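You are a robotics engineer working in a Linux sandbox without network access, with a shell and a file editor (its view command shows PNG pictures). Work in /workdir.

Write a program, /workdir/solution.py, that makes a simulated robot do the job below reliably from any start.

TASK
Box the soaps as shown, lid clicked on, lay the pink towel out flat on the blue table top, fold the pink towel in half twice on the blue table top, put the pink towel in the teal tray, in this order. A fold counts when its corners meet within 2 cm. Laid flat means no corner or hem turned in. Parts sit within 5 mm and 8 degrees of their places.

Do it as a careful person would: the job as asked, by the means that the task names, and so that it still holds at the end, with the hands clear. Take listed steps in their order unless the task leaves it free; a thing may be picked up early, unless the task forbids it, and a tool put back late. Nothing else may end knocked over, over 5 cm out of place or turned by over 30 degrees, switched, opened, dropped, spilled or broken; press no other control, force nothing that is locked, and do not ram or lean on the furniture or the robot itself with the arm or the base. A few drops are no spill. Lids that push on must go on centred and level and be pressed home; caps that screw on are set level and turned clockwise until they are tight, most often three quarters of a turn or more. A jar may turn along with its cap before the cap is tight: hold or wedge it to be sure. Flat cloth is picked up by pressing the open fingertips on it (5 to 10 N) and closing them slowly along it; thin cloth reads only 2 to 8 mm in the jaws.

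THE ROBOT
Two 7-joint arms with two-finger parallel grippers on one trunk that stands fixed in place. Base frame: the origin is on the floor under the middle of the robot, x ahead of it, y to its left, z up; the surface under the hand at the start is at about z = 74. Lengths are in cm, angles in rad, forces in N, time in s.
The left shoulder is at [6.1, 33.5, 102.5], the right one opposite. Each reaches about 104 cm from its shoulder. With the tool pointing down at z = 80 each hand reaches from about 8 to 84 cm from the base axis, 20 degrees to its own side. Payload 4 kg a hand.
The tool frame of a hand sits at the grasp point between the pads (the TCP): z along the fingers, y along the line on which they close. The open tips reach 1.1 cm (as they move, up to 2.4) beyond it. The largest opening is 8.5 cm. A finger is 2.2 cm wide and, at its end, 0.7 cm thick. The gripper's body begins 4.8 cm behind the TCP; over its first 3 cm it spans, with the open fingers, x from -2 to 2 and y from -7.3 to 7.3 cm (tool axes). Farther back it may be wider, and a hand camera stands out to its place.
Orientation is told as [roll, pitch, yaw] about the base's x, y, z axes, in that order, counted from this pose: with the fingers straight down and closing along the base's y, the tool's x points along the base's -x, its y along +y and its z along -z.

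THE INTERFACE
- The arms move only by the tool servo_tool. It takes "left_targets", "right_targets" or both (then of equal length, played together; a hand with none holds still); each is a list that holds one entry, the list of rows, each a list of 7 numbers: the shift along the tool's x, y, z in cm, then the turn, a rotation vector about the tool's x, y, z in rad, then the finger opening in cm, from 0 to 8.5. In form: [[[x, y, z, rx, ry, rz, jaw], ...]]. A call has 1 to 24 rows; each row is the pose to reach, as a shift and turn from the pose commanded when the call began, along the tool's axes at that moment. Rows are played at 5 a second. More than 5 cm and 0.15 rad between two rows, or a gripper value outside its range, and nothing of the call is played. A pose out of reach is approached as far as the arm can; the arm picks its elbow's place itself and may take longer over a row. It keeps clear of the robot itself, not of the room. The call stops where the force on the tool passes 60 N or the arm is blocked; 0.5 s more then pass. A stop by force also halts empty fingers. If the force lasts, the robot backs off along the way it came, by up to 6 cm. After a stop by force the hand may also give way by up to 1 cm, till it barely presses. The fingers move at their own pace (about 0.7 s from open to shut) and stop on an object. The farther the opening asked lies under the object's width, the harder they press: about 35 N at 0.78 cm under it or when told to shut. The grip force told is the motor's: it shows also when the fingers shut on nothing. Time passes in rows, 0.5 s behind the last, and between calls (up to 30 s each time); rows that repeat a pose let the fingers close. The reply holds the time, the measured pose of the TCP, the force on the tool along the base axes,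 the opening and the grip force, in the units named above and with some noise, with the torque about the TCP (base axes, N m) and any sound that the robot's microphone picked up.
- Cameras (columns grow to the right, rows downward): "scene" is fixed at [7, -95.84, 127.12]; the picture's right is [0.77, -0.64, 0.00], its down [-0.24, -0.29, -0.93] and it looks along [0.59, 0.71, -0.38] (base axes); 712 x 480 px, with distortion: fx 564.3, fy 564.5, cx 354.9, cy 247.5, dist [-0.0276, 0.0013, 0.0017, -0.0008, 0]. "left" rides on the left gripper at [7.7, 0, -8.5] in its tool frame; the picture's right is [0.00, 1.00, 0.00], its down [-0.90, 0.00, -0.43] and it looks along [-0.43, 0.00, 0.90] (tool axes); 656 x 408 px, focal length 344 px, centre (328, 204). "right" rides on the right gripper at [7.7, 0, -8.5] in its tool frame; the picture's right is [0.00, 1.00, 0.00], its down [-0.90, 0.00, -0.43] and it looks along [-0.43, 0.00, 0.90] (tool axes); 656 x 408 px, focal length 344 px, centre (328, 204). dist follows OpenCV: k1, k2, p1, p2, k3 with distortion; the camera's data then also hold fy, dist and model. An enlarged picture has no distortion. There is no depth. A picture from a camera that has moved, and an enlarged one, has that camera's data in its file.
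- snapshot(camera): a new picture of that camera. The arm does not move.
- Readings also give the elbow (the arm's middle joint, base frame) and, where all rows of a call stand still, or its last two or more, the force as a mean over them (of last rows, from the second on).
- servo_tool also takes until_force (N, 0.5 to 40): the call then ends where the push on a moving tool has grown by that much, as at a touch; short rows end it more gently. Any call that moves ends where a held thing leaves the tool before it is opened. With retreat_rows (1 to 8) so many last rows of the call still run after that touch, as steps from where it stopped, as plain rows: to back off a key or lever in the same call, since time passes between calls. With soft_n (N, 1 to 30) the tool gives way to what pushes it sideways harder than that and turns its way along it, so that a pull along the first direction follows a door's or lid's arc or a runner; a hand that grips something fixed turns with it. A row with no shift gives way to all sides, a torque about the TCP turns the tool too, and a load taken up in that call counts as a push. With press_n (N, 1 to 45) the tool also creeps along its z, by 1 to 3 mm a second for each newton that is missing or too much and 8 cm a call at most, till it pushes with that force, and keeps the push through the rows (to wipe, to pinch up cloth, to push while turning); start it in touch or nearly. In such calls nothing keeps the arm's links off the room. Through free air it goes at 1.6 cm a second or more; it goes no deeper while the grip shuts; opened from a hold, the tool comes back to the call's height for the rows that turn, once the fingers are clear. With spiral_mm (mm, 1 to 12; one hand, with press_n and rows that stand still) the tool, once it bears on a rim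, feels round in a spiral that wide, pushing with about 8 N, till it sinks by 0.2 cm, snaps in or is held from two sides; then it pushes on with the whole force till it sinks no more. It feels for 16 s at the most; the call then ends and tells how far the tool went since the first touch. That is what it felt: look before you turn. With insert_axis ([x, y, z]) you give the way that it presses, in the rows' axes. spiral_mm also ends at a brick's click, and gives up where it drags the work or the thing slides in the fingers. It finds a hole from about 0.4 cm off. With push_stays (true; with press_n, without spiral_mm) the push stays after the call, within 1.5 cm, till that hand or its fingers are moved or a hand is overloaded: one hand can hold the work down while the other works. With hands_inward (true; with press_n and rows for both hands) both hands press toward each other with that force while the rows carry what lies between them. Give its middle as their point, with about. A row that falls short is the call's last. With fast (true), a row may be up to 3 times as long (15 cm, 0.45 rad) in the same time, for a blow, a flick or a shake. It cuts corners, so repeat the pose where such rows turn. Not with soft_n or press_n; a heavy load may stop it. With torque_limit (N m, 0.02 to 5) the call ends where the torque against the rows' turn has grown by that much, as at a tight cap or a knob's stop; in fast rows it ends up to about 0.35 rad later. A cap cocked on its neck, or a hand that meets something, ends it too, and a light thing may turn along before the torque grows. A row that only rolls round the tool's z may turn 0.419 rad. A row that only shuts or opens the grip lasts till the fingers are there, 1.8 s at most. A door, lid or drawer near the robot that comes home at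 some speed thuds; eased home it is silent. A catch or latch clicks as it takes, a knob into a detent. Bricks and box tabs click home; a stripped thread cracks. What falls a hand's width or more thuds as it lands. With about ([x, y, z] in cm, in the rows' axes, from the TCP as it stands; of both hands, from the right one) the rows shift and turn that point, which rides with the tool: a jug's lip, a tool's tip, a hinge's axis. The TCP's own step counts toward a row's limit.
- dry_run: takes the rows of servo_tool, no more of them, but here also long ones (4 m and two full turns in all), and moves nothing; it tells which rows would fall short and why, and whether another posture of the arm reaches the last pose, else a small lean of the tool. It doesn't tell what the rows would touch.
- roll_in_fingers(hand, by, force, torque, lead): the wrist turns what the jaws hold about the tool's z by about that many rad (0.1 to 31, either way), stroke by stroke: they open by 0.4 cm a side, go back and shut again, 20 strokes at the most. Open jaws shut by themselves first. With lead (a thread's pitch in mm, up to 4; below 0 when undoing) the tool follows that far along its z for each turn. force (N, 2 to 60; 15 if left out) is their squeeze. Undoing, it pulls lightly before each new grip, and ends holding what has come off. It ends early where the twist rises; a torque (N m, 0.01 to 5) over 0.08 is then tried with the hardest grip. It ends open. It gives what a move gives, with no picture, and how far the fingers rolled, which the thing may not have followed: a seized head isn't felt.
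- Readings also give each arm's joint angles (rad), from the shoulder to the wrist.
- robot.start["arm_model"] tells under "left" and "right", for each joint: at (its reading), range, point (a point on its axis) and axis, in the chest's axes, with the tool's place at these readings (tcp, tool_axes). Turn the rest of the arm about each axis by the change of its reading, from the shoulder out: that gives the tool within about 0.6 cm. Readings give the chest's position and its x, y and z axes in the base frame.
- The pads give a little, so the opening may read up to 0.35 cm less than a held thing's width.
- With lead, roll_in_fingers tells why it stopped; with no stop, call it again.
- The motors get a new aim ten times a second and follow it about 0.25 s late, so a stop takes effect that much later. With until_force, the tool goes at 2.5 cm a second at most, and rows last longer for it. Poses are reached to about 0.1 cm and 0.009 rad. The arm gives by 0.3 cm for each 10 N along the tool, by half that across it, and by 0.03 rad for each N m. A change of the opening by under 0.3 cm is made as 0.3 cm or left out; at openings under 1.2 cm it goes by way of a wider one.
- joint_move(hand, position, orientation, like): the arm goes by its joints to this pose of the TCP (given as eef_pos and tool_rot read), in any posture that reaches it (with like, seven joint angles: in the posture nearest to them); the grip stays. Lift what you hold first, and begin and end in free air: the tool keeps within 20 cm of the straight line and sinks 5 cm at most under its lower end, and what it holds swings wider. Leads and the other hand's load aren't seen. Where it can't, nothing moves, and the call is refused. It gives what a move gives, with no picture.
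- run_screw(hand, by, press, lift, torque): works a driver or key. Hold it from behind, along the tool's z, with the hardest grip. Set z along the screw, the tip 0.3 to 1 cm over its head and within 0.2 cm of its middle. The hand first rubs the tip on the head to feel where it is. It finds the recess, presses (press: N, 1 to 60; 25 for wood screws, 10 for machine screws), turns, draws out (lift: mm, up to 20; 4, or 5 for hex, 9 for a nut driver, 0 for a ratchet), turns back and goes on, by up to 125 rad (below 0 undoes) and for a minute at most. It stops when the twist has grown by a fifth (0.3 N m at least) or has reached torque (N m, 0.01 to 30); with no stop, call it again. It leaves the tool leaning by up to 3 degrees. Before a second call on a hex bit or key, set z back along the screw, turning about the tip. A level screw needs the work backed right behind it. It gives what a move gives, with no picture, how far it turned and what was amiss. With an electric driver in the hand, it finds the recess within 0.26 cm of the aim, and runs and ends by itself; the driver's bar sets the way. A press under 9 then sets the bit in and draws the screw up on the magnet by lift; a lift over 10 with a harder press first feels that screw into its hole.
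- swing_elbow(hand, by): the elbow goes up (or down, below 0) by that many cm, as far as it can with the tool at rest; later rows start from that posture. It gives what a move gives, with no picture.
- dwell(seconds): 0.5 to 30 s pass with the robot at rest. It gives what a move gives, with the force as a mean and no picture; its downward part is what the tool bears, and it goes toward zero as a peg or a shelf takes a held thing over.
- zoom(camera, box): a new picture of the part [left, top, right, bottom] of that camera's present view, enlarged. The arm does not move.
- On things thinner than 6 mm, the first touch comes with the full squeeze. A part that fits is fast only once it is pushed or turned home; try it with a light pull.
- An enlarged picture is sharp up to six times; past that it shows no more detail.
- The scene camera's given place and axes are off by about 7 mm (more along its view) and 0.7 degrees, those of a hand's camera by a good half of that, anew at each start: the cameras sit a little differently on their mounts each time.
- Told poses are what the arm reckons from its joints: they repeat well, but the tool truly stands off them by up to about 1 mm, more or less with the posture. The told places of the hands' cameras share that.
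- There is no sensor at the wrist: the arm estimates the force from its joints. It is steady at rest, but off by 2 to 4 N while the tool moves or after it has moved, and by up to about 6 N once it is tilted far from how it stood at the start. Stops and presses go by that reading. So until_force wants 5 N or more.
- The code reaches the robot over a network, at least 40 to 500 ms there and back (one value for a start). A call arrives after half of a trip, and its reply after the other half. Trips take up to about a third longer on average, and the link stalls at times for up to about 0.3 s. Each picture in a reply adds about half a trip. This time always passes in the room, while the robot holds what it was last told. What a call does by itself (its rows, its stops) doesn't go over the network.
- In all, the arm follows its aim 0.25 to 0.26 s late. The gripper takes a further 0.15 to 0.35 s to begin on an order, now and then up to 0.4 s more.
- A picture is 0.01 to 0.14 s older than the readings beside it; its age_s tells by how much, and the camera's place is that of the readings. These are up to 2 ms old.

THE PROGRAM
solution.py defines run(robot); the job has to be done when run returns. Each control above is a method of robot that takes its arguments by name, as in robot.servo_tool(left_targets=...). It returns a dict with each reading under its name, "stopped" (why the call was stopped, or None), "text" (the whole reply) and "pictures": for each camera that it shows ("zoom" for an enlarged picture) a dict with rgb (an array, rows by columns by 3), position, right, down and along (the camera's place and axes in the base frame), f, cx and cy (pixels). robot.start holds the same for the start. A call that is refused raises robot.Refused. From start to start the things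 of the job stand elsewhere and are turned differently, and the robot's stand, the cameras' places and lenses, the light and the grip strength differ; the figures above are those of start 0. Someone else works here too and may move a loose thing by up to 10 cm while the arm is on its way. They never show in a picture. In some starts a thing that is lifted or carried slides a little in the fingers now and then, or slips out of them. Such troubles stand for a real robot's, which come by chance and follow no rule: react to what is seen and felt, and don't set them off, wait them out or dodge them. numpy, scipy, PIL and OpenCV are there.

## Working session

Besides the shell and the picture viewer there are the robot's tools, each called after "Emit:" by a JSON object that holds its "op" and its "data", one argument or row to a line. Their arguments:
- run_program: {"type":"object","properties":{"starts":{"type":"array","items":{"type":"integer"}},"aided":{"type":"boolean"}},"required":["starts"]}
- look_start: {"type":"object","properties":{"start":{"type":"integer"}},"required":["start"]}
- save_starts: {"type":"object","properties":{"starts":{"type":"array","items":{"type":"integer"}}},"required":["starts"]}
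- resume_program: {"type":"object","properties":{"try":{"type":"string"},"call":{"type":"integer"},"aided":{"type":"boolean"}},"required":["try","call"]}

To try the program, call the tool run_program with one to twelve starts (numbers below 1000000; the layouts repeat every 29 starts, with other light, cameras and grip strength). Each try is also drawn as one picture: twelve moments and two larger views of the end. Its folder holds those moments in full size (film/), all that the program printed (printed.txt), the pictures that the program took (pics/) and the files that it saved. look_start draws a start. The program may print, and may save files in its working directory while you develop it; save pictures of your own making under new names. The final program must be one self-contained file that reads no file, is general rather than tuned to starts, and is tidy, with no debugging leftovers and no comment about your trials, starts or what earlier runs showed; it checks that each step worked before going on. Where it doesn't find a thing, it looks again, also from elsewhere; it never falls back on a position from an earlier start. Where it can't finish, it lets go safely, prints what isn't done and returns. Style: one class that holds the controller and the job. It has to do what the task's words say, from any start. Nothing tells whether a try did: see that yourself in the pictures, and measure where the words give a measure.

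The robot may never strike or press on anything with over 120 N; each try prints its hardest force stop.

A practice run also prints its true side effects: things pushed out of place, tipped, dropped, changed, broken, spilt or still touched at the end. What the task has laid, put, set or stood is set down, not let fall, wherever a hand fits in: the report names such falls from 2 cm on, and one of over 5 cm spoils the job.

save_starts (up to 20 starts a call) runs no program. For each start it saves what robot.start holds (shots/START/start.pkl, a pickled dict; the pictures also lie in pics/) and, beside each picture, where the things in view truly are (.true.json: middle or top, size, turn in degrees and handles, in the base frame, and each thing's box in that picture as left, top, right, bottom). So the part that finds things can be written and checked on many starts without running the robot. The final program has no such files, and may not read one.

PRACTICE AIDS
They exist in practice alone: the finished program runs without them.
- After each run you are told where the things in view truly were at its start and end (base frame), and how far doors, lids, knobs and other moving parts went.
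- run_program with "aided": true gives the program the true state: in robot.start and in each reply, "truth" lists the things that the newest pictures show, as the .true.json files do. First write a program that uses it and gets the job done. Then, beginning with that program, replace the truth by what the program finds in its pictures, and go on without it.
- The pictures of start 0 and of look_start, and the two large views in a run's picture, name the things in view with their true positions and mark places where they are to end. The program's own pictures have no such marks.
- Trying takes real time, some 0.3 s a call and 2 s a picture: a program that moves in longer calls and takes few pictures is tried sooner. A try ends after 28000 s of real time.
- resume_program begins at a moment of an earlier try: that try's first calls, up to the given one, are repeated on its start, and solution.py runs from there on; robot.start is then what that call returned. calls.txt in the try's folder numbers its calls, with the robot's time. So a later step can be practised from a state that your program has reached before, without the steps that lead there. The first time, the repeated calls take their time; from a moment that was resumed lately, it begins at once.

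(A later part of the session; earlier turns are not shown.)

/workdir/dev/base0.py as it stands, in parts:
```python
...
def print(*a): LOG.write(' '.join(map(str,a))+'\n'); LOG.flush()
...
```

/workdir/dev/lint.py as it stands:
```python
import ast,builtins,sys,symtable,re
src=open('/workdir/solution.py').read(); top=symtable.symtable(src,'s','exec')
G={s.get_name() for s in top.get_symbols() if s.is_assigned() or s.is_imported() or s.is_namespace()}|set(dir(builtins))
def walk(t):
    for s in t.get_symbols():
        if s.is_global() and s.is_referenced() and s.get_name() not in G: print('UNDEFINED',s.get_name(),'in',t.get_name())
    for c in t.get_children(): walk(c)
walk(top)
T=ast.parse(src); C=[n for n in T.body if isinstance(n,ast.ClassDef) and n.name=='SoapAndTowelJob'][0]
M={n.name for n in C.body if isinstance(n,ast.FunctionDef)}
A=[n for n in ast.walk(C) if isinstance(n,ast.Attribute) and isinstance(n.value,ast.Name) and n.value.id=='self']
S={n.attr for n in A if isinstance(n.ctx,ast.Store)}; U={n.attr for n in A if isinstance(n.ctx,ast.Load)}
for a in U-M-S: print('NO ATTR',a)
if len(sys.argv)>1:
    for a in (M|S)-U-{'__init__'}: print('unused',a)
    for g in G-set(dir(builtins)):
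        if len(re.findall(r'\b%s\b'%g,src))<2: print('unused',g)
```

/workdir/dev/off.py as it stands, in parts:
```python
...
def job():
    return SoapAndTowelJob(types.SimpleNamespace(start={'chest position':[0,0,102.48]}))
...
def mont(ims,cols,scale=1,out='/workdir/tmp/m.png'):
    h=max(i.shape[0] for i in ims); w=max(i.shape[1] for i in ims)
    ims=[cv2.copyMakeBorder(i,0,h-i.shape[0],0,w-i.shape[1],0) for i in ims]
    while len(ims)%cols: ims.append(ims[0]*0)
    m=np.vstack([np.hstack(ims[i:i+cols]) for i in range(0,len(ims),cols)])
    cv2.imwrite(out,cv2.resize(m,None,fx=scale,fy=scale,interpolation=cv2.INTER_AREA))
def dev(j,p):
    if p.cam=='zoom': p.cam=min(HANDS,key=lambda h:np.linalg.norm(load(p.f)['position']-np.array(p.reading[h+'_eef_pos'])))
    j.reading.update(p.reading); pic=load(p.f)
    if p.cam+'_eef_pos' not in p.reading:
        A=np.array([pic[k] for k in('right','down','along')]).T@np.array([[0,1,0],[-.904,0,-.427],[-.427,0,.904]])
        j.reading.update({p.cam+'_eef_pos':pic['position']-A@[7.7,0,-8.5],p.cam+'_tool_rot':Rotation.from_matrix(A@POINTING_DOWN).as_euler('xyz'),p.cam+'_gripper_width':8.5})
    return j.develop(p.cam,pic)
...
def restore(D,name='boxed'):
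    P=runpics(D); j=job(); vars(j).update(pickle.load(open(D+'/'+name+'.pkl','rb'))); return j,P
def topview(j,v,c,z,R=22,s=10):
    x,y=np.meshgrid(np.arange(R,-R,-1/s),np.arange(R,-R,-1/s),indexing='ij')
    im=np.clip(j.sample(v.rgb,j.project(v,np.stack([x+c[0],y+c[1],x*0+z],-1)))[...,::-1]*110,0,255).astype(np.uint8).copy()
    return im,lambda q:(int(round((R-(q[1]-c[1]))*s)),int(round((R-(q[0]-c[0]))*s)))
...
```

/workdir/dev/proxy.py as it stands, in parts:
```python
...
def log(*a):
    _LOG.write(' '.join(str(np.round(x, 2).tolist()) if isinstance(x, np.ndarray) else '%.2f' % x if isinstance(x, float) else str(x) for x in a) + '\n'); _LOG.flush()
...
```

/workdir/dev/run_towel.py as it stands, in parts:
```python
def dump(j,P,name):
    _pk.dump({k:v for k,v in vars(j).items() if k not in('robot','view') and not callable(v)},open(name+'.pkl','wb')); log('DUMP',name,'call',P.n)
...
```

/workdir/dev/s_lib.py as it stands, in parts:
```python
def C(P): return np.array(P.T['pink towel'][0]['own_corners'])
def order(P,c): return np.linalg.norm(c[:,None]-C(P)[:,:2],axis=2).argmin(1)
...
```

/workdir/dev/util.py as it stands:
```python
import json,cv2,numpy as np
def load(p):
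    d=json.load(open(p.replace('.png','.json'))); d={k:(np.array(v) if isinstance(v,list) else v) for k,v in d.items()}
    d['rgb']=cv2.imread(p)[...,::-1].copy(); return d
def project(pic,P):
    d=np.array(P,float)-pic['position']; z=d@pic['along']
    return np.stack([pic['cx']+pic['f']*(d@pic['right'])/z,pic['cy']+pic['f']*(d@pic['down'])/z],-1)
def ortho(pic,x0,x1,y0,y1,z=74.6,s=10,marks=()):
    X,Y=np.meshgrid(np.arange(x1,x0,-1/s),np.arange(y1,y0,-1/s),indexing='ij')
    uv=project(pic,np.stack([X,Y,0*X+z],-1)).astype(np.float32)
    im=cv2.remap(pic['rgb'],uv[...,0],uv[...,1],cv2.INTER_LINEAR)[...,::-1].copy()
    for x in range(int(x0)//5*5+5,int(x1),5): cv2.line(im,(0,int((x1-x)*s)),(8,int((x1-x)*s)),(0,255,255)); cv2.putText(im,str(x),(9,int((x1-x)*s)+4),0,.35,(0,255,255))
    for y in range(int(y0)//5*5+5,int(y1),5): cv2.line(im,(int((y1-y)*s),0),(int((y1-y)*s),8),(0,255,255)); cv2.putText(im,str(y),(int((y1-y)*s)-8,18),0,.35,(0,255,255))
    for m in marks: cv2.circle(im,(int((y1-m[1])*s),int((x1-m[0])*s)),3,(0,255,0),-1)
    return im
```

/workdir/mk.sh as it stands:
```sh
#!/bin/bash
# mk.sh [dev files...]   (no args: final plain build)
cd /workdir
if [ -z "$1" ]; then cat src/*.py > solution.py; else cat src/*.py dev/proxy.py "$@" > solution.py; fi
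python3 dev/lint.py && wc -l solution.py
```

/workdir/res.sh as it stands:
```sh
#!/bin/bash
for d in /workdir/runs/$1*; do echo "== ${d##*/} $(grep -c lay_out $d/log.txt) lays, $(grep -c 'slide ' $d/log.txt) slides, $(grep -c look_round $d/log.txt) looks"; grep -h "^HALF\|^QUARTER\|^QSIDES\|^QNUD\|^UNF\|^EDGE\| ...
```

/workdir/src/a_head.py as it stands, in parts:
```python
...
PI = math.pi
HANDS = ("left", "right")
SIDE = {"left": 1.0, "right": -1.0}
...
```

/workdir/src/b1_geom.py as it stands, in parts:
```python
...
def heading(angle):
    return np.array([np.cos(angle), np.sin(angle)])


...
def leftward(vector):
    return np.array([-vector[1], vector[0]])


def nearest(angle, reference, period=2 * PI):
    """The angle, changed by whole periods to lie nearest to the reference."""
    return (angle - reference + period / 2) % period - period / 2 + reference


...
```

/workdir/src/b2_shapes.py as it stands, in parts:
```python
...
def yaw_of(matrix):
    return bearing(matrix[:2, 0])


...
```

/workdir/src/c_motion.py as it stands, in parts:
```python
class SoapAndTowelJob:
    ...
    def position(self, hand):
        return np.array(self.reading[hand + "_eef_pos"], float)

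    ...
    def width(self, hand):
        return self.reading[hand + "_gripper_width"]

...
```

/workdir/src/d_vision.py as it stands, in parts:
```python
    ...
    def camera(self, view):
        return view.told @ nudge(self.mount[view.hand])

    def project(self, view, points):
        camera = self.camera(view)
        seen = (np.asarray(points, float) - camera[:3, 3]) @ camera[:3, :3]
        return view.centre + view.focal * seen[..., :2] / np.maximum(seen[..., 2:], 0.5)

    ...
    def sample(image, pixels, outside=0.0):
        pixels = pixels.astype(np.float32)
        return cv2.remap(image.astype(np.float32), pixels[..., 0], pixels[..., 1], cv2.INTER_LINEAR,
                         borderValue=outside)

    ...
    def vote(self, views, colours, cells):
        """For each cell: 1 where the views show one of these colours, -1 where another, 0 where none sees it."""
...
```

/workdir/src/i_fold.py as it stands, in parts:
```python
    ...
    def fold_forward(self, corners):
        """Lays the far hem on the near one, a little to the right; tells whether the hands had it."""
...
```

```bash
cd /workdir; W=170 ./res.sh 046 '^XFER\|^ now\|^ edge\|^lost' | sed 's/outer //; s/up-in //; s/low-in //'
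```

```text
== 046_start4 1 lays, 2 slides, 0 looks
HALF L [-0.3,-1.4] R [-1.9,-0.5] crept [[0.9,0.0],[0.6,0.0]] sides [38.2,15.0,37.7,14.7]
QUARTER gap 1.96 [-0.4,1.3] [1.2,1.1] [0.3,1.9] z [2.2,1.1,0.3,0.3]
QSIDES [20.0,15.1,19.0,15.0] 1.48 crept [-0.3,0.5]
 edge gap 1.92 [-0.6,1.6] [1.1,1.2] [0.2,1.9] z [2.2,0.5,-0.4,-0.3]
XFER V0 (5.5,0.9,0,0.4) w1.04 d [[-1.8,0.5],[-1.1,0.1],[-1.4,0.4]]
 now gap 2.83 [-2.2,1.7] [0.0,1.2] [-1.1,2.4] z [2.3,1.3,0.3,0.5]
 edge gap 2.84 [-2.3,1.7] [0.1,1.2] [-1.1,2.3] z [2.2,1.1,-0.1,0.4]
XFER V1 (5.5,0.5,0,0.4) w1.08 d [[-0.3,-0.3],[-0.2,-0.3],[-0.6,0.1]]
 now gap 2.97 [-2.6,1.4] [-0.1,0.9] [-1.7,2.4] z [2.2,1.4,0.3,0.5]
 edge gap 2.72 [-2.1,1.3] [0.1,0.8] [-1.8,2.1] z [2.2,0.3,-0.8,-1.6]
XFER V2 (5.5,0.9,1.5,0.4) w1.60 d [[-2.8,0.0],[-2.4,0.0],[-2.3,0.2]]
 now gap 5.55 [-5.4,1.4] [-2.5,0.9] [-4.0,2.6] z [2.4,1.9,0.3,0.9]
 edge gap 5.26 [-5.2,0.6] [-2.2,0.3] [-4.0,2.1] z [2.2,1.1,0.3,-1.0]
XFER V3 (3.5,0.5,1.5,0.4) w1.52 d [[-14.8,-10.0],[0.2,-0.9],[0.2,-0.5]]
 now gap 21.92 [-20.2,-8.6] [-2.3,0.0] [-3.8,2.1] z [2.1,1.1,0.3,0.5]
 edge gap 21.36 [-20.3,-6.7] [-2.3,-0.2] [-3.7,2.0] z [0.3,1.2,0.3,0.4]
XFER V4 (5.5,0.9,0,0.9) w0.76 d [[9.0,4.6],[0.4,-1.9],[0.1,-2.5]]
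 now gap 11.87 [-11.2,-3.9] [-2.0,-1.9] [-3.7,-0.4] z [0.3,1.8,0.3,0.3]
 edge gap 12.06 [-11.9,2.0] [-1.4,-1.2] [-3.6,0.1] z [0.3,1.0,0.3,-0.8]
XFER V5 (3.5,0.9,0,0.4) w1.04 d [[-5.6,3.2],[0.8,0.5],[0.3,-0.1]]
 now gap 16.86 [-16.8,-0.7] [-1.2,-1.3] [-3.4,-0.5] z [0.9,1.3,0.3,0.5]
END 02:30:47 914.00 1410.39
== 046_start5 1 lays, 1 slides, 1 looks
HALF L [-0.4,-1.8] R [0.2,-0.9] crept [[0.3,0.5],[-0.3,0.1]] sides [38.8,14.7,38.4,14.9]
QUARTER gap 1.17 [0.3,-0.9] [1.1,-0.3] [0.8,-0.0] z [3.2,1.3,0.8,0.3]
QSIDES [20.1,15.6,18.9,15.2] 0.73 crept [-0.2,0.9]
 edge gap 1.14 [0.2,-0.5] [1.1,-0.3] [0.8,-0.1] z [2.8,0.7,0.1,-0.3]
XFER V3 (3.5,0.5,1.5,0.4) w1.55 d [[-0.7,0.9],[-0.4,-0.0],[-0.3,-0.0]]
 now gap 1.17 [-0.4,0.0] [0.7,-0.4] [0.5,-0.1] z [3.1,1.4,0.8,0.3]
 edge gap 0.95 [-0.3,-0.4] [0.6,-0.7] [0.5,-0.2] z [2.4,1.1,0.5,0.0]
XFER V4 (5.5,0.9,0,0.9) w1.08 d [[-0.2,-0.7],[-0.4,-0.5],[-0.6,-0.1]]
 now gap 0.95 [-0.6,-0.7] [0.3,-0.9] [-0.1,-0.2] z [2.9,1.4,0.9,0.3]
 edge gap 1.08 [-0.3,-0.8] [0.4,-1.0] [-0.0,-0.2] z [2.6,0.9,0.3,-0.3]
XFER V5 (3.5,0.9,0,0.4) w0.97 d [[-0.2,0.1],[-0.1,-0.0],[-0.0,0.1]]
 now gap 1.08 [-0.8,-0.6] [0.2,-0.9] [-0.1,-0.1] z [3.2,1.8,0.9,0.3]
 edge gap 1.20 [-0.8,-0.8] [0.1,-1.2] [0.0,-0.5] z [2.6,1.3,0.5,-0.1]
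XFER V0 (5.5,0.9,0,0.4) w1.84 d [[-1.8,-0.1],[-0.8,-0.8],[0.0,-1.1]]
 now gap 2.77 [-2.7,-0.6] [-0.6,-1.7] [-0.1,-1.2] z [3.1,2.0,1.1,0.4]
 edge gap 2.82 [-2.6,-1.0] [-0.7,-2.0] [-0.1,-1.5] z [2.6,1.2,0.4,-0.1]
XFER V1 (5.5,0.5,0,0.4) w1.44 d [[0.2,-0.2],[0.4,-0.4],[0.1,-0.4]]
 now gap 2.61 [-2.4,-0.9] [-0.1,-2.1] [0.0,-1.6] z [3.5,2.5,1.0,0.4]
 edge gap 2.40 [-2.0,-1.3] [-0.0,-2.4] [0.1,-1.7] z [2.7,1.3,0.5,0.0]
XFER V2 (5.5,0.9,1.5,0.4) w1.66 d [[0.3,-0.5],[0.1,-0.4],[0.0,0.1]]
 now gap 2.58 [-2.2,-1.4] [-0.0,-2.5] [0.0,-1.5] z [2.9,1.8,0.9,0.4]
END 02:34:57 1086.70 1659.85
== 046_start6 1 lays, 0 slides, 1 looks
HALF L [-1.0,-0.8] R [-3.4,-0.1] crept [[-0.3,-0.7],[1.4,-0.4]] sides [36.9,16.3,38.1,14.5]
QUARTER gap 3.50 [-1.6,1.1] [0.4,2.1] [-0.1,3.5] z [2.3,0.6,0.3,0.3]
QSIDES [18.9,16.4,18.5,15.1] 1.24 crept [-0.3,0.6]
 edge gap 3.60 [-1.1,1.5] [0.5,2.1] [0.0,3.6] z [2.4,-1.0,-1.6,-1.4]
XFER V1 (5.5,0.5,0,0.4) w0.96 d [[0.8,0.1],[0.8,-0.2],[0.4,-0.2]]
 now gap 3.28 [-0.7,1.2] [1.2,1.8] [0.3,3.3] z [2.4,0.3,0.3,0.4]
 edge gap 3.41 [-0.8,1.3] [1.0,1.9] [0.4,3.4] z [2.1,0.0,0.0,0.2]
XFER V2 (5.5,0.9,1.5,0.4) w1.48 d [[-0.3,0.0],[-0.4,0.1],[-0.3,0.2]]
 now gap 3.51 [-1.1,1.2] [0.8,2.0] [-0.0,3.5] z [2.3,0.5,0.3,0.4]
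 edge gap 3.41 [-1.0,1.0] [0.3,1.5] [-0.2,3.4] z [1.9,-1.0,-1.5,-1.2]
XFER V3 (3.5,0.5,1.5,0.4) w1.48 d [[-1.3,-1.3],[-1.3,-1.5],[-0.5,-0.9]]
 now gap 3.26 [-2.4,-0.1] [-0.5,0.5] [-0.5,2.6] z [3.2,1.6,0.3,0.9]
 edge gap 3.88 [-2.7,-0.4] [-0.9,0.4] [-0.3,2.6] z [2.6,0.8,-0.7,-0.1]
XFER V4 (5.5,0.9,0,0.9) w0.96 d [[-0.3,-2.1],[-0.0,-1.8],[0.2,0.1]]
 now gap 5.46 [-2.7,-2.2] [-0.6,-1.3] [-0.3,2.7] z [2.6,1.5,0.3,0.3]
 edge gap 5.26 [-2.3,-2.1] [-0.6,-1.5] [-0.4,2.8] z [2.5,0.5,-1.2,-1.2]
XFER V5 (3.5,0.9,0,0.4) w0.65 d [[-7.2,5.5],[-0.4,-0.9],[-0.5,0.0]]
 now gap 10.42 [-9.9,3.3] [-1.0,-2.2] [-0.9,2.7] z [2.0,1.9,0.4,0.5]
 edge gap 10.58 [-9.8,3.3] [-0.8,-2.3] [-0.8,2.6] z [2.1,1.8,-0.9,-0.9]
XFER V0 (5.5,0.9,0,0.4) w0.89 d [[4.5,-1.0],[-0.3,-1.9],[-0.1,-0.2]]
 now gap 7.48 [-5.3,2.3] [-1.3,-4.1] [-0.9,2.6] z [2.1,1.6,0.6,0.3]
END 02:31:48 972.00 1467.65
== 046_start7 1 lays, 1 slides, 1 looks
HALF L [0.6,-1.3] R [-0.5,0.4] crept [[-0.6,-0.3],[0.4,-0.4]] sides [37.8,14.9,38.0,14.5]
QUARTER gap 1.53 [-0.8,-0.0] [0.5,-0.8] [-0.4,0.4] z [2.1,1.4,1.0,0.3]
QSIDES [19.4,15.7,18.3,15.8] 1.23 crept [-0.1,0.6]
 edge gap 1.66 [-0.8,0.3] [0.6,-0.6] [-0.2,0.6] z [2.1,1.0,0.7,-0.5]
XFER V4 (5.5,0.9,0,0.9) w1.00 d [[-0.3,0.4],[-0.0,0.5],[-0.1,0.2]]
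 now gap 1.72 [-1.1,0.4] [0.5,-0.3] [-0.5,0.6] z [2.1,1.4,1.0,0.4]
 edge gap 1.66 [-1.1,0.5] [0.3,-0.4] [-0.6,0.6] z [2.1,1.3,1.0,0.2]
XFER V5 (3.5,0.9,0,0.4) w1.00 d [[-0.6,0.1],[-0.2,0.1],[-0.1,-0.1]]
 now gap 2.11 [-1.7,0.6] [0.2,-0.3] [-0.6,0.5] z [2.4,2.1,1.1,0.6]
 edge gap 1.87 [-1.8,0.5] [-0.1,-0.2] [-0.6,0.6] z [2.2,1.3,0.6,-0.5]
XFER V0 (5.5,0.9,0,0.4) w1.44 d [[-1.6,0.1],[-1.6,-0.3],[-1.1,-0.1]]
 now gap 3.40 [-3.3,0.6] [-1.4,-0.6] [-1.7,0.4] z [2.6,1.8,0.9,0.4]
 edge gap 2.86 [-2.6,1.2] [-0.8,-0.0] [-1.2,1.0] z [2.7,1.7,1.1,0.4]
lost
END 02:28:41 888.20 1282.09
```

```bash
cd /workdir && tail -8 runs/046_start7/log.txt | cut -c1-250; for s in 4 6 5; do grep -h "smooth_out\|spread_towel\|fold_forward\|pinch" runs/046_start$s/log.txt | head -5 | cut -c1-230; done; python3 - <<'E'
exec(open('/workdir/dev/off.py').read())
ims=[]
for D in sorted(glob.glob('/workdir/runs/046*')):
    j,P=restore(D,'half'); j.leaflet=None
    import re
    L=open(D+'/log.txt').read(); a=int(re.search(r'DUMP flat call (\d+)',L).group(1)); b=int(re.search(r'DUMP half call (\d+)',L).group(1))
    for n in (a,b):
        p=[p for p in P if p.cam=='left' and p.n<=n][-1]; v=dev(j,p); C=np.array([t for t in p.truth if t['name']=='pink towel'][0]['own_corners'])
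        im,px=topview(j,v,[j.table.near+17,j.lane],74.8,23,8)
        for q in C: cv2.circle(im,px(q),2,(0,255,0),-1)
        ims.append(im[30:-20])
mont(ims[0::2]+ims[1::2],4)
E
```

```text
 now gap 3.40 outer [-3.3, 0.6] up-in [-1.4, -0.6] low-in [-1.7, 0.4] z [2.6, 1.8, 0.9, 0.4]
   ! #359 {'right hand out of reach, approached as far a': 'row 8 (row 8: the arm would meet the other arm; short by 2.0 cm and 0.07 rad)'}
#372 857s see_towel 75.60 9 -> towel 
      TRUE [[35.1,4.7,76.7],[32.5,3.5,74.4],[33.7,4.5,75.1],[33.3,3.5,75.7]] top 77.9 open 0.25
#372 857s quadrangle towel -> {corners=[[32.6, 4.3], [34.6, -10.2], [48.9, -10.1], [51.6, 4.4]] gaps=[0.6, 0.3, 0.6, 0.5] stray=2.46 bends=[1.0, 1.3, 0.9, 1.2] sides=[14.6, 14.3, 14.7, 19.0]} 
 edge gap 2.86 outer [-2.6, 1.2] up-in [-0.8, -0.0] low-in [-1.2, 1.0] z [2.7, 1.7, 1.1, 0.4]
lost
END 02:28:41 888.20 1282.09
 #121 218s pinch  -> [] l [41.2,1.3,78.0,4.2] w0.36 F[-0.6,-2.4,-0.5] r [57.3,-16.6,77.4,2.5] w0.40 F[0.0,-0.6,-0.1]
 #150 277s smooth_out [[36.1, 20.3], [42.7, -17.3], [69.7, -12.9], [64.6, 23.0]] -> None 
#155 287s spread_towel  -> [[37.7, 21.3], [41.7, -16.4], [70.5, -14.0], [67.5, 23.8]] 
 #163 309s pinch  -> [] l [65.6,22.1,77.7,4.8] w0.44 F[-0.1,-2.9,-0.4] r [68.4,-12.5,77.6,1.7] w0.36 F[1.5,0.3,-1.3]
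#168 324s fold_forward [[37.7, 21.3], [41.7, -16.4], [70.5, -14.0], [67.5, 23.8]] -> True 
 #152 265s pinch  -> [] l [49.9,7.2,77.9,4.1] w0.48 F[0.3,1.0,1.0] r [57.8,-12.0,78.0,2.9] w0.29 F[-1.5,-1.3,0.7]
 #181 327s smooth_out [[38.4, 24.0], [36.8, -14.1], [65.2, -15.0], [67.1, 22.1]] -> None 
#186 335s spread_towel  -> [[38.1, 23.1], [37.4, -14.9], [67.5, -14.5], [67.8, 23.1]] 
 #194 357s pinch  -> [] l [65.7,21.4,77.4,4.7] w0.29 F[0.6,-0.1,0.7] r [65.5,-12.9,77.7,1.6] w0.29 F[-0.7,1.1,-0.2]
#199 370s fold_forward [[38.1, 23.1], [37.4, -14.9], [67.5, -14.5], [67.8, 23.1]] -> True 
 #127 267s pinch  -> [] l [48.3,7.3,77.8,4.7] w0.43 F[-0.9,-0.4,-2.0] r [59.6,-10.4,77.5,2.8] w0.40 F[1.7,-1.6,-1.7]
 #155 330s smooth_out [[41.6, 22.1], [43.3, -16.0], [72.0, -15.3], [70.5, 22.6]] -> None 
#160 339s spread_towel  -> [[41.8, 22.1], [43.1, -16.0], [72.4, -15.1], [71.4, 23.1]] 
 #169 366s pinch  -> [right] l [69.4,21.4,86.6,4.8] w4.00 F[-2.0,-0.3,0.4] r [70.3,-13.8,86.4,1.6] w4.03 F[1.5,-1.8,-1.2]
#169 366s fold_forward [[41.8, 22.1], [43.1, -16.0], [72.4, -15.1], [71.4, 23.1]] -> False 
```

View /workdir/tmp/m.png

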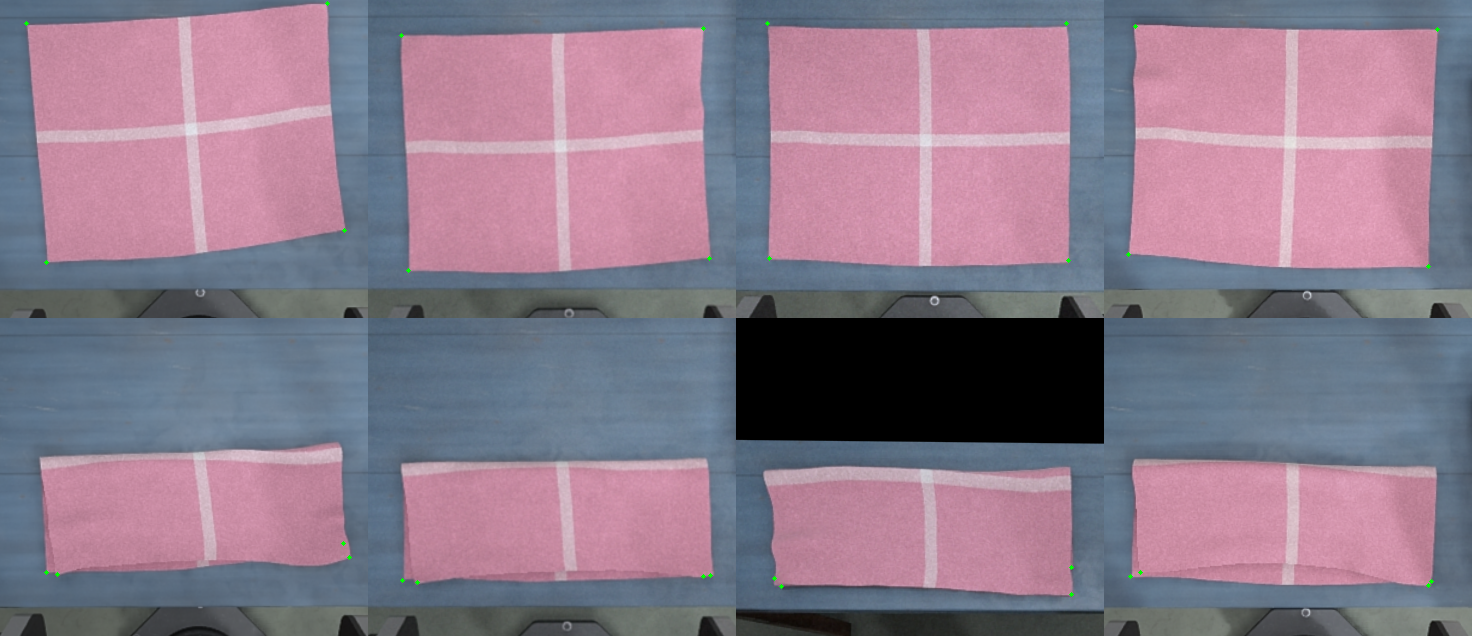

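```bash
cd /workdir && grep -n "DUMP flat" -A8 runs/046_start6/log.txt | cut -c1-260; grep -n "DUMP flat" -A6 runs/046_start4/log.txt | cut -c1-260;  sed -n 186,200p runs/046_start6/calls.txt | cut -c1-200; grep -n "^lost" -B30 runs/046_start7/log.txt | grep '!' | cut -c1-200; tail -12 runs/046_start7/calls.txt | cut -c1-200; ls runs/046_start6 runs/046_start6/film | head -30; for r in 041 045 046; do for d in runs/${r}*; do grep -B2 "fold_forward.*True" $d/log.txt | grep pinch | cut -c1-140; grep ^HALF $d/log.txt | cut -c1-90; done; done
```

```text
36:DUMP flat call 186
37- #194 357s pinch  -> [] l [65.7,21.4,77.4,4.7] w0.29 F[0.6,-0.1,0.7] r [65.5,-12.9,77.7,1.6] w0.29 F[-0.7,1.1,-0.2]
38-#199 370s fold_forward [[38.1, 23.1], [37.4, -14.9], [67.5, -14.5], [67.8, 23.1]] -> True 
39-#210 384s see_towel 75.10 -> towel 
40-      TRUE [[38.0,22.2,74.3],[39.4,-14.9,74.3],[36.0,-14.9,74.3],[37.0,21.4,76.1]] top 76.3 open 0.51
41-#210 384s quadrangle towel -> {corners=[[36.9, 21.8], [35.8, -15.1], [52.1, -14.9], [51.3, 23.2]] gaps=[0.2, 0.3, 0.5, 0.3] stray=0.42 bends=[1.4, 1.4, 1.4, 1.5] sides=[36.9, 16.3, 38.1, 14.5]} 
42-DUMP half call 210
43-HALF L [-1.0, -0.8] R [-3.4, -0.1] crept [[-0.3, -0.7], [1.4, -0.4]] sides [36.9, 16.3, 38.1, 14.5]
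44- #217 403s pinch  -> [] l [42.9,18.4,78.1,3.1] w1.15 F[0.3,1.0,0.2] r [46.0,-38.1,98.9,3.1] w8.52 F[-0.3,-1.2,1.3]
26:DUMP flat call 155
27- #163 309s pinch  -> [] l [65.6,22.1,77.7,4.8] w0.44 F[-0.1,-2.9,-0.4] r [68.4,-12.5,77.6,1.7] w0.36 F[1.5,0.3,-1.3]
28-#168 324s fold_forward [[37.7, 21.3], [41.7, -16.4], [70.5, -14.0], [67.5, 23.8]] -> True 
29-#178 336s see_towel 75.10 -> towel 
30-      TRUE [[38.7,21.3,74.3],[42.4,-15.9,74.4],[40.6,-16.6,74.9],[38.5,19.9,75.2]] top 76.2 open 0.51
31-#178 336s quadrangle towel -> {corners=[[38.3, 21.2], [40.3, -17.0], [55.2, -15.6], [53.0, 22.0]] gaps=[0.4, 0.7, 0.7, 0.4] stray=0.97 bends=[1.4, 1.2, 1.3, 1.4] sides=[38.2, 15.0, 37.7, 14.7]} 
32-DUMP half call 178
186 335.4 s snapshot
187 340.2 s servo_tool
188 343.5 s servo_tool
189 347.0 s servo_tool
190 349.0 s servo_tool
191 350.9 s servo_tool
192 352.9 s servo_tool
193 356.2 s servo_tool
194 357.4 s servo_tool
195 361.9 s servo_tool
196 363.9 s servo_tool
197 365.8 s servo_tool
198 369.0 s servo_tool
199 370.5 s servo_tool
200 372.3 s servo_tool
74-   ! #313 {'right hand out of reach, approached as far a': 'row 8 (row 8: the arm would meet the other arm; short by 1.3 cm and 0.052 rad)'}
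87-   ! #359 {'right hand out of reach, approached as far a': 'row 8 (row 8: the arm would meet the other arm; short by 2.0 cm and 0.07 rad)'}
370 853.2 s servo_tool
371 857.3 s servo_tool
372 857.6 s snapshot
373 861.8 s servo_tool
374 863.5 s servo_tool
375 869.2 s servo_tool
376 872.7 s servo_tool
377 875.0 s servo_tool
378 878.8 s servo_tool
379 881.4 s servo_tool
380 884.6 s servo_tool
381 888.2 s servo_tool
runs/046_start6:
boxed.pkl
calls.txt
film
film.png
flat.pkl
half.pkl
log.txt
pics
printed.txt
quarter.pkl
shots.pkl
solution.py

runs/046_start6/film:
00_0s.png
01_44s.png
02_79s.png
03_109s.png
04_156s.png
05_225s.png
06_317s.png
07_448s.png
08_617s.png
09_725s.png
10_849s.png
11_972s.png
 #337 599s pinch  -> [] l [62.1,21.7,77.6,4.7] w0.40 F[-0.3,-0.4,-1.8] r [62.8,-13.1,77.6,1.6] w0.28 F[-0.2,0.3,-0.8]
HALF L [-0.1, -1.5] R [0.1, -1.4] crept [[0.6, -0.2], [-0.7, 0.3]] sides [39.0, 14.8, 38.0
 #308 673s pinch  -> [] l [65.1,22.5,77.7,4.7] w0.43 F[0.5,-0.5,-0.1] r [65.2,-12.2,77.4,1.6] w0.49 F[-0.8,0.2,-0.7]
HALF L [0.1, -1.0] R [0.3, -1.2] crept [[0.2, -0.4], [-0.4, 0.4]] sides [37.8, 14.6, 38.1,
 #188 373s pinch  -> [] l [65.9,22.1,77.6,4.7] w0.32 F[-0.4,-1.3,0.1] r [65.4,-13.0,77.5,1.6] w0.32 F[2.1,-0.9,2.6]
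HALF L [0.7, -0.9] R [0.2, -1.0] crept [[-0.4, -0.2], [0.0, 0.0]] sides [38.3, 14.6, 38.3,
 #166 367s pinch  -> [] l [69.0,21.8,77.4,4.7] w0.29 F[-1.4,-1.2,-1.4] r [69.4,-13.2,77.5,1.6] w0.29 F[1.0,-0.4,0.8]
HALF L [-0.3, -1.3] R [0.0, -1.6] crept [[0.1, 0.4], [-0.3, 0.7]] sides [39.1, 14.3, 38.1,
 #160 311s pinch  -> [] l [61.1,22.5,77.5,4.7] w0.29 F[-2.4,-2.4,-2.5] r [60.6,-12.6,77.5,1.5] w0.41 F[1.0,0.2,-1.7]
HALF 0.40 L [-0.0, -1.9] R [-0.7, -0.4] crept [[0.1, -0.1], [1.0, -0.3]] sides [38.0, 15.0
 #227 469s pinch  -> [] l [60.4,22.6,77.7,4.7] w0.28 F[1.1,-0.6,-0.2] r [60.6,-11.9,77.6,1.6] w0.23 F[1.0,0.5,-0.1]
HALF 1.20 L [-0.2, -1.8] R [-0.3, -0.5] crept [[0.2, 0.4], [-0.5, -0.1]] sides [38.5, 14.7
 #163 332s pinch  -> [] l [65.4,21.6,77.6,4.7] w0.49 F[-0.9,-1.6,0.1] r [65.3,-13.4,77.4,1.6] w0.32 F[-1.9,-0.2,-1.0]
HALF 0.80 L [0.8, -1.9] R [0.1, -0.2] crept [[0.5, 0.2], [-0.1, -0.5]] sides [38.4, 14.5, 
 #165 317s pinch  -> [] l [60.6,22.2,77.7,4.7] w0.29 F[-0.3,0.3,-1.1] r [60.4,-12.7,77.5,1.6] w0.84 F[-0.4,1.4,0.3]
HALF 0.00 L [0.0, -1.0] R [0.0, -0.6] crept [[0.4, 0.0], [-1.0, -0.2]] sides [38.9, 14.5, 
 #163 309s pinch  -> [] l [65.6,22.1,77.7,4.8] w0.44 F[-0.1,-2.9,-0.4] r [68.4,-12.5,77.6,1.7] w0.36 F[1.5,0.3,-1.3]
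HALF L [-0.3, -1.4] R [-1.9, -0.5] crept [[0.9, 0.0], [0.6, 0.0]] sides [38.2, 15.0, 37.7,
 #193 426s pinch  -> [] l [70.5,22.0,77.4,4.8] w0.36 F[-1.8,-1.9,-2.8] r [71.4,-13.1,77.4,1.6] w0.29 F[1.0,0.3,-1.2]
HALF L [-0.4, -1.8] R [0.2, -0.9] crept [[0.3, 0.5], [-0.3, 0.1]] sides [38.8, 14.7, 38.4,
 #194 357s pinch  -> [] l [65.7,21.4,77.4,4.7] w0.29 F[0.6,-0.1,0.7] r [65.5,-12.9,77.7,1.6] w0.29 F[-0.7,1.1,-0.2]
HALF L [-1.0, -0.8] R [-3.4, -0.1] crept [[-0.3, -0.7], [1.4, -0.4]] sides [36.9, 16.3, 38
 #202 426s pinch  -> [] l [65.5,23.2,77.5,4.7] w0.33 F[-0.6,-0.8,-1.4] r [65.2,-12.1,77.5,1.5] w0.37 F[-0.7,-0.1,-0.9]
HALF L [0.6, -1.3] R [-0.5, 0.4] crept [[-0.6, -0.3], [0.4, -0.4]] sides [37.8, 14.9, 38.0
```

```bash
cd /workdir; cat > dev/s_i.py <<'E'
def STAGES(j,P,stage):
    c=np.array([[38.1, 23.1], [37.4, -14.9], [67.5, -14.5], [67.8, 23.1]])
    P.snapshot(camera='scene'); k=order(P,c); F=C(P)[k]; log('FLAT',F)
    f=j.move
    def g(ways,**o):
        a=f(ways,**o)
        if j.position('right')[2]<82:
            P.snapshot(camera='right'); log('  #%d'%P.n,j.position('left').round(1),j.position('right').round(1),j.width('left'),j.width('right'),j.reading['right_force'],'d',(C(P)[k]-F).round(1))
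        return a
    j.move=g
    j.fold_forward(c)
E
echo "046 flat" > tmp/resume.txt; ./mk.sh dev/run_towel.py dev/s_lib.py dev/s_i.py
```

```text
1646 solution.py
```

Emit:
{"op": "resume_program", "data": {
  "try": "046_start6",
  "call": 186,
  "aided": true
}}

```text
start 6: the program ran to its end; ended at 371 s after 24 calls; force stops 0; side effects: none; picture: runs/047_start6/film.png
truly, at the start (base frame, cm): soap dish middle [57.6, 24.2, 75.1], turned -101.0 degrees; drain grid middle [45.4, 24.2, 75.4], turned -96.0 degrees; green soap middle [41.5, 36.2, 75.2], turned 97.0 degrees; green soap middle [38.6, 26.1, 75.2], turned 96.0 degrees; soap dish lid middle [71.3, 29.7, 75.4], turned -132.0 degrees; pink towel middle [57.8, -6.4, 76.2], its own corners [[67.4, -3.8, 74.5], [61.8, -15.5, 74.3], [61.1, -20.6, 74.5], [54.7, 5.4, 76.2]], 30% lying open; blue table top top [69.2, -3.0, 74.0], turned -90.0 degrees; towel tray top [54.0, -41.7, 74.4], turned -60.0 degrees; leaflet middle [85.7, -1.6, 87.3], turned -85.0 degrees; teal tray middle [54.0, -41.7, 75.7], turned -60.0 degrees
truly, at the end (base frame, cm): soap dish middle [51.1, 35.8, 75.1], turned 180.0 degrees; soap dish lid middle [51.1, 35.8, 76.6], turned 180.0 degrees; pink towel middle [44.6, 3.5, 74.6], its own corners [[38.0, 22.4, 74.3], [39.4, -15.0, 74.3], [36.4, -14.9, 74.3], [38.0, 21.9, 75.7]], 51% lying open; blue table top top [69.2, -3.0, 74.0], turned -90.0 degrees; towel tray top [54.0, -41.7, 74.4], turned -60.0 degrees; teal tray middle [54.0, -41.7, 75.7], turned -60.0 degrees
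```

```bash
cd /workdir; grep -v "^ #\|^#" runs/047*/log.txt | sed 's/, /,/g' | cut -c1-220; python3 - <<'E'
exec(open('/workdir/dev/off.py').read())
F=sorted(glob.glob('/workdir/runs/047*/pics/*right*.png'))[-10:]
mont([cv2.imread(f)[100:,130:530] for f in F],5,0.8)
E
```

```text
resumed /workdir/runs/046_start6/flat.pkl /workdir/runs/047_start6 02:42:51
FLAT [[38.3,22.9,74.3],[38.0,-14.5,74.8],[67.6,-14.3,74.3],[67.6,23.1,74.3]]
  #5 [67.9,21.5,78.4] [67.6,-12.9,78.5] 4.39 4.49 [-1.3,0.4,2.6] d [[0.0,0.0,0.0],[0.0,0.0,0.0],[0.0,0.0,0.0],[0.0,0.0,0.0]]
  #7 [67.8,21.5,76.4] [67.5,-12.9,77.1] 4.44 4.49 [-0.5,0.3,3.2] d [[0.0,0.0,0.0],[0.0,0.0,0.0],[0.0,0.0,0.0],[0.0,0.0,0.0]]
  #9 [68.0,21.5,76.3] [67.5,-12.9,76.5] 4.49 4.51 [-1.0,-0.7,9.3] d [[0.0,0.0,0.0],[0.0,0.0,0.0],[0.0,0.0,0.0],[0.1,0.0,0.0]]
  #11 [68.0,21.5,76.3] [67.6,-12.9,76.4] 4.49 4.51 [-1.1,-0.9,10.2] d [[0.0,0.0,0.0],[0.0,0.0,0.0],[0.1,0.0,0.0],[0.1,0.0,0.0]]
  #13 [66.0,21.4,76.6] [65.8,-12.8,76.8] 0.36 0.29 [1.6,-0.6,9.8] d [[-0.1,-0.2,0.0],[1.8,-0.5,0.0],[-2.0,0.6,0.5],[-1.7,-0.3,0.0]]
  #15 [65.7,21.4,77.4] [65.6,-12.9,77.6] 0.36 0.29 [-1.5,-0.7,0.3] d [[-0.1,-0.2,0.0],[1.8,-0.5,0.0],[-2.2,0.4,1.4],[-2.0,-0.3,0.8]]
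  #17 [40.2,20.5,77.7] [39.2,-13.9,77.6] 0.40 0.29 [-0.6,-0.8,3.3] d [[-0.4,-0.6,0.0],[1.4,-0.4,-0.5],[-28.7,-0.6,1.4],[-27.6,-1.3,1.1]]
  #19 [40.2,20.4,77.2] [39.1,-13.9,77.2] 0.32 0.29 [-1.0,-0.3,5.4] d [[-0.3,-0.5,0.0],[1.4,-0.4,-0.6],[-28.7,-0.6,1.0],[-27.6,-1.5,1.3]]
  #21 [40.2,20.4,77.1] [39.1,-13.9,77.2] 0.32 0.29 [-0.4,0.2,5.7] d [[-0.3,-0.5,0.0],[1.3,-0.4,-0.7],[-28.8,-0.6,1.0],[-27.5,-1.4,1.3]]
  #23 [38.0,20.5,77.0] [36.8,-14.0,77.1] 4.99 4.99 [1.4,-1.5,5.2] d [[-0.2,-0.5,0.0],[1.5,-0.4,-0.7],[-30.6,-1.1,0.0],[-29.2,-1.2,1.4]]
END 02:43:50 371.40 59.04
```

View /workdir/tmp/m.png

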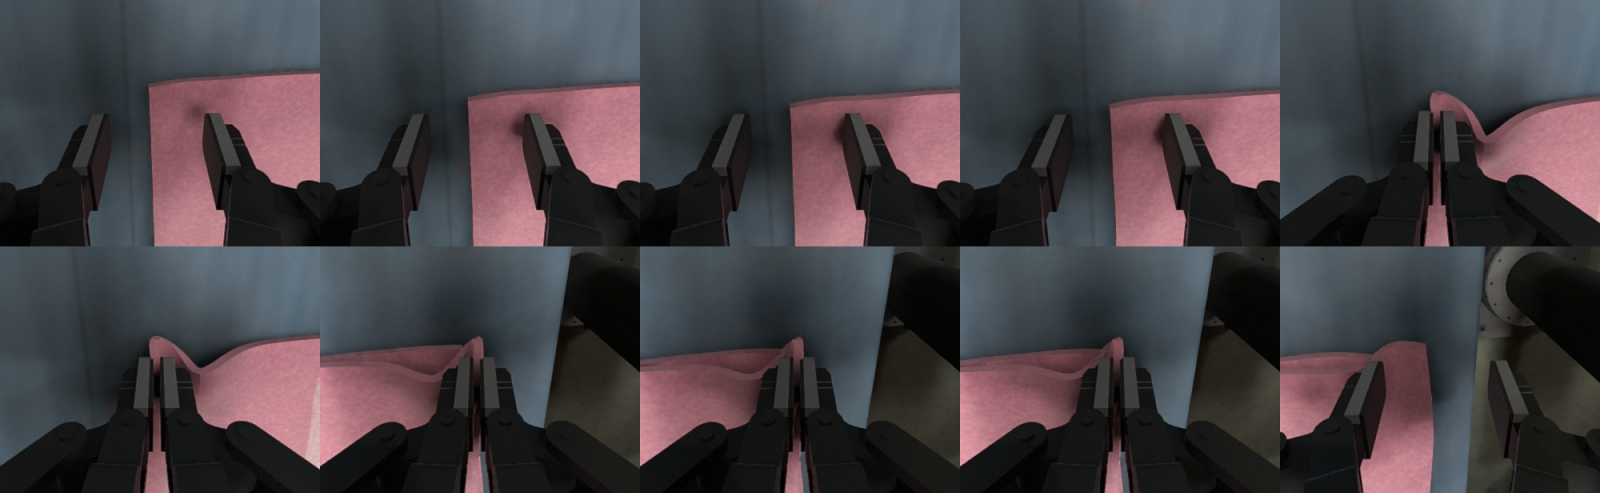

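```bash
cd /workdir; cat > dev/tcdata.py <<'E'
exec(open('/workdir/dev/off.py').read())
# collect the hand zooms with truth
out=[]
for D in [d for r in sys.argv[1:] for d in sorted(glob.glob('/workdir/runs/%s*'%r))]:
    j,P=restore(D); j.leaflet=None
    for p in P:
        if p.cam!='zoom': continue
        pic=load(p.f)
        if min(np.linalg.norm(pic['position']-np.array(p.reading[h+'_eef_pos'])) for h in HANDS)>14: continue
        t=[t for t in p.truth or [] if t['name']=='pink towel']
        if not t: continue
        v=dev(j,p); out.append((D[-11:]+'#%d'%p.n,v,dict(j.mount),np.array(t[0]['own_corners']),p.reading[v.hand+'_eef_pos'],j.tray.frame))
pickle.dump(out,open('/workdir/tmp/tc.pkl','wb')); print(len(out))
E
python3 dev/tcdata.py 041 045 046; cat > dev/tc.py <<'E'
exec(open('/workdir/dev/off.py').read())
D=pickle.load(open('/workdir/tmp/tc.pkl','rb')); j=job(); ims=[]
def tip(view,corner,outward,height):
    cells=j.cells(corner-5,corner+5,height)
    pink=cells[ndimage.binary_opening(j.vote([view],["pink"],cells)>0),:2]
    return pink[np.argmax(pink@outward)] if len(pink) else corner
def top_corner(view,corner,axes,height):
    steps=np.arange(-6.5,2,0.05)
    points=corner+np.stack(np.meshgrid(steps,steps,indexing="ij"),-1)@axes
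    light=np.log(j.sample(view.rgb[...,0],j.project(view,np.pad(points,((0,0),(0,0),(0,1)),constant_values=height)),1.0))
    hems=[]
    for image in (light,light.T):
        smooth=ndimage.gaussian_filter(image,(0.8,3))
        drop=smooth[:-4]-smooth[4:]
        hems.append(steps[2:-2][np.argmax(drop>TH,axis=0)])
    found=np.array([np.median(hem[:40]) for hem in hems])
    for _ in range(3):
        for k in (0,1):
            close=(steps>found[1-k]-2.2)&(steps<found[1-k]-0.3)
            if close.any(): found[k]=np.median(hems[k][close])
    return corner+found@axes,light,hems,steps
TH=float(os.environ.get('TH',.1))
for name,v,mount,C,pos,tray in D:
    j.mount=mount; side=SIDE[v.hand] if pos[1]>-20 and False else np.sign((j.camera(v)[:2,3]-pos[:2])[1])
    near=C[np.linalg.norm(C[:,:2]-(np.array(pos[:2])+[7,-2*side]),axis=1)<6]
    if len(near)<2: continue
    n=4 if len(near)>2 else 2; top=near[near[:,2].argmax()]
    axes=np.array([[-1.,0],[0,side]]); base=74.4 if pos[1]<-22 and side>0 else 74
    if base>74: y=nearest(yaw_of(tray)+PI/2,0,PI); axes=np.array([-heading(y),leftward(heading(y))])
    h=base+0.62*n; s=tip(v,near[:,:2].mean(0),axes.sum(0),base+0.3*n)
    t,light,hems,steps=top_corner(v,s,axes,h)
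    S=(near[:,:2]@axes.T).max(0)
    print(name,n,'top err',((t-top[:2])@axes.T).round(1),'z',round(top[2]-base,1),'sil err',(s@axes.T-S).round(1),'top-sil',((t-s)@axes.T).round(1))
    im=cv2.cvtColor(np.clip(np.exp(light-np.median(light[:60,:60]))*170,0,255).astype(np.uint8),8)
    px=lambda q:tuple(int(x) for x in (((q-s)@axes.T+6.5)/.05)[::-1])
    for i in range(0,170,3): im[int((hems[0][i]+6.5)/.05),i]=(0,0,255); im[i,int((hems[1][i]+6.5)/.05)]=(255,0,0)
    cv2.circle(im,px(t),4,(0,255,255),1)
    for q in near: cv2.circle(im,px(q[:2]),2,(0,255,0) if q[2]==top[2] else (255,0,255),-1)
    cv2.putText(im,name[-8:],(2,12),0,0.4,(0,0,0)); ims.append(im)
mont(ims,10)
E
python3 dev/tc.py
```

```text
65
/041_start1#345 2 top err [-0.4 -0.1] z 1.3 sil err [-0.  -0.2] top-sil [-0.4 -1.4]
/041_start1#348 2 top err [-0.2  0.3] z 0.8 sil err [-0.3 -0.2] top-sil [0.  0.5]
/041_start1#368 4 top err [-0.1 -0.1] z 2.1 sil err [-0.9 -0.4] top-sil [ 0.6 -0.7]
/041_start1#403 4 top err [-0.1  0.4] z 1.7 sil err [-2.3  0.1] top-sil [ 1.4 -3.5]
/041_start3#317 2 top err [-0.4  0.1] z 1.2 sil err [-0.  -0.2] top-sil [-0.4 -0.6]
/041_start3#321 2 top err [0. 0.] z 0.8 sil err [-0.2 -0.3] top-sil [-0.1  0.4]
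/041_start3#341 4 top err [ 0.  -0.1] z 2.5 sil err [-0.8 -0.3] top-sil [ 0.5 -1.5]
/041_start3#377 4 top err [0.2 0.1] z 1.7 sil err [-0.2 -0.8] top-sil [-1.6  0.9]
/041_start4#196 2 top err [-0.2  0.1] z 0.9 sil err [-0.1 -0.2] top-sil [-0.8 -0.6]
/041_start4#200 2 top err [-0.4  0. ] z 1.2 sil err [-0.4 -0.2] top-sil [-0.3  0.3]
/041_start4#220 4 top err [-0.2 -0.1] z 2.5 sil err [-1.  0.] top-sil [ 0.6 -0.7]
/041_start4#254 4 top err [-0.1  0.2] z 2.1 sil err [-0.2 -0.7] top-sil [-0.3  0.9]
/041_start5#174 2 top err [-0.3  0.2] z 1.1 sil err [-0.4 -0.2] top-sil [ 0.1 -1. ]
/041_start5#177 2 top err [-0.1 -0.1] z 0.9 sil err [-0.3 -0.3] top-sil [0.1 0.2]
/041_start5#196 4 top err [0.1 0.1] z 1.5 sil err [-0.3 -0.3] top-sil [-0.2 -0.7]
/041_start5#229 4 top err [-0.1  0.1] z 1.9 sil err [-0.1 -0.3] top-sil [-1.4  0.3]
045_start10#168 2 top err [-0.3  0.4] z 1.2 sil err [ 0.  -0.2] top-sil [-0.3 -1.3]
045_start10#171 2 top err [0. 0.] z 1.1 sil err [-0.1 -0.2] top-sil [0.1 0.2]
045_start10#191 4 top err [-0.  -0.1] z 2.2 sil err [-0.  -0.1] top-sil [-0. -1.]
045_start10#235 4 top err [-0.3  0.3] z 2.2 sil err [-0.5  0.1] top-sil [-1.4  0.2]
045_start15#235 2 top err [-0.2  0.2] z 1.3 sil err [-0.1 -0.1] top-sil [-0.2 -1.4]
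045_start15#238 2 top err [-0.1 -0. ] z 1.3 sil err [-0.1 -0.2] top-sil [0.  0.2]
045_start15#258 4 top err [-0.3  0.2] z 2.2 sil err [-0.2 -0.1] top-sil [-0.1 -0.9]
045_start15#303 4 top err [ 0.  -0.3] z 2.2 sil err [-0.2 -0.7] top-sil [-1.4  0.4]
/045_start3#171 2 top err [-0.3 -0. ] z 0.9 sil err [ 0.1 -0.2] top-sil [-1.2 -1.7]
/045_start3#174 2 top err [-0.4  0.4] z 1.9 sil err [ 0.2 -0.3] top-sil [-0.7  0.7]
/045_start3#194 4 top err [-0.2 -0.1] z 2.5 sil err [ 0.1 -0.1] top-sil [-1.1 -2.3]
/045_start3#239 4 top err [-0.6 -0.3] z 3.5 sil err [-0.3 -0.4] top-sil [-2.7  0. ]
/045_start9#174 2 top err [-0.1 -0.1] z 0.9 sil err [ 0.  -0.2] top-sil [-0.1 -0.8]
/045_start9#178 2 top err [-0.   0.1] z 2.0 sil err [ 0.  -0.6] top-sil [-0.   0.7]
/045_start9#200 4 top err [ 0.3 -0.2] z 2.0 sil err [-0.3 -0.3] top-sil [ 0.3 -1.7]
/045_start9#245 4 top err [-1.2 -7.9] z 1.9 sil err [-0.2 -1.5] top-sil [-3.  -6.4]
/046_start4#171 2 top err [-0.4  0.2] z 1.2 sil err [-0.1 -0.2] top-sil [-0.3 -1. ]
/046_start4#175 2 top err [ 0.1 -0.1] z 0.9 sil err [ 0.1 -0.6] top-sil [0.  0.5]
/046_start4#195 4 top err [ 0.  -0.2] z 2.2 sil err [ 0.1 -0.7] top-sil [-0.7 -1.1]
/046_start5#201 2 top err [-0.3  0.3] z 1.7 sil err [-0.4 -0.4] top-sil [ 0.1 -1.1]
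/046_start5#204 2 top err [ 0.1 -0.3] z 1.1 sil err [-0.1 -0.4] top-sil [-0.   0.2]
/046_start5#222 4 top err [ 0.1 -0.4] z 3.2 sil err [ 0.1 -0.3] top-sil [-1. -1.]
/046_start6#202 2 top err [-0.3  0.3] z 2.1 sil err [-1.  -0.2] top-sil [ 0.7 -0.4]
/046_start6#205 2 top err [3.1 0. ] z 0.3 sil err [-0.2 -0.3] top-sil [-0.1  0.3]
/046_start6#227 4 top err [-0.3 -0.3] z 2.3 sil err [-0.1 -0.5] top-sil [-2.6 -1.9]
/046_start7#210 2 top err [-0.1  0. ] z 1.0 sil err [-0.  -0.4] top-sil [-0.7 -0.9]
/046_start7#213 2 top err [-0.   0.3] z 1.0 sil err [ 0.  -0.5] top-sil [-0.   0.4]
/046_start7#233 4 top err [ 0.1 -0.1] z 2.1 sil err [ 0.3 -0.7] top-sil [-0.5 -0.7]
```

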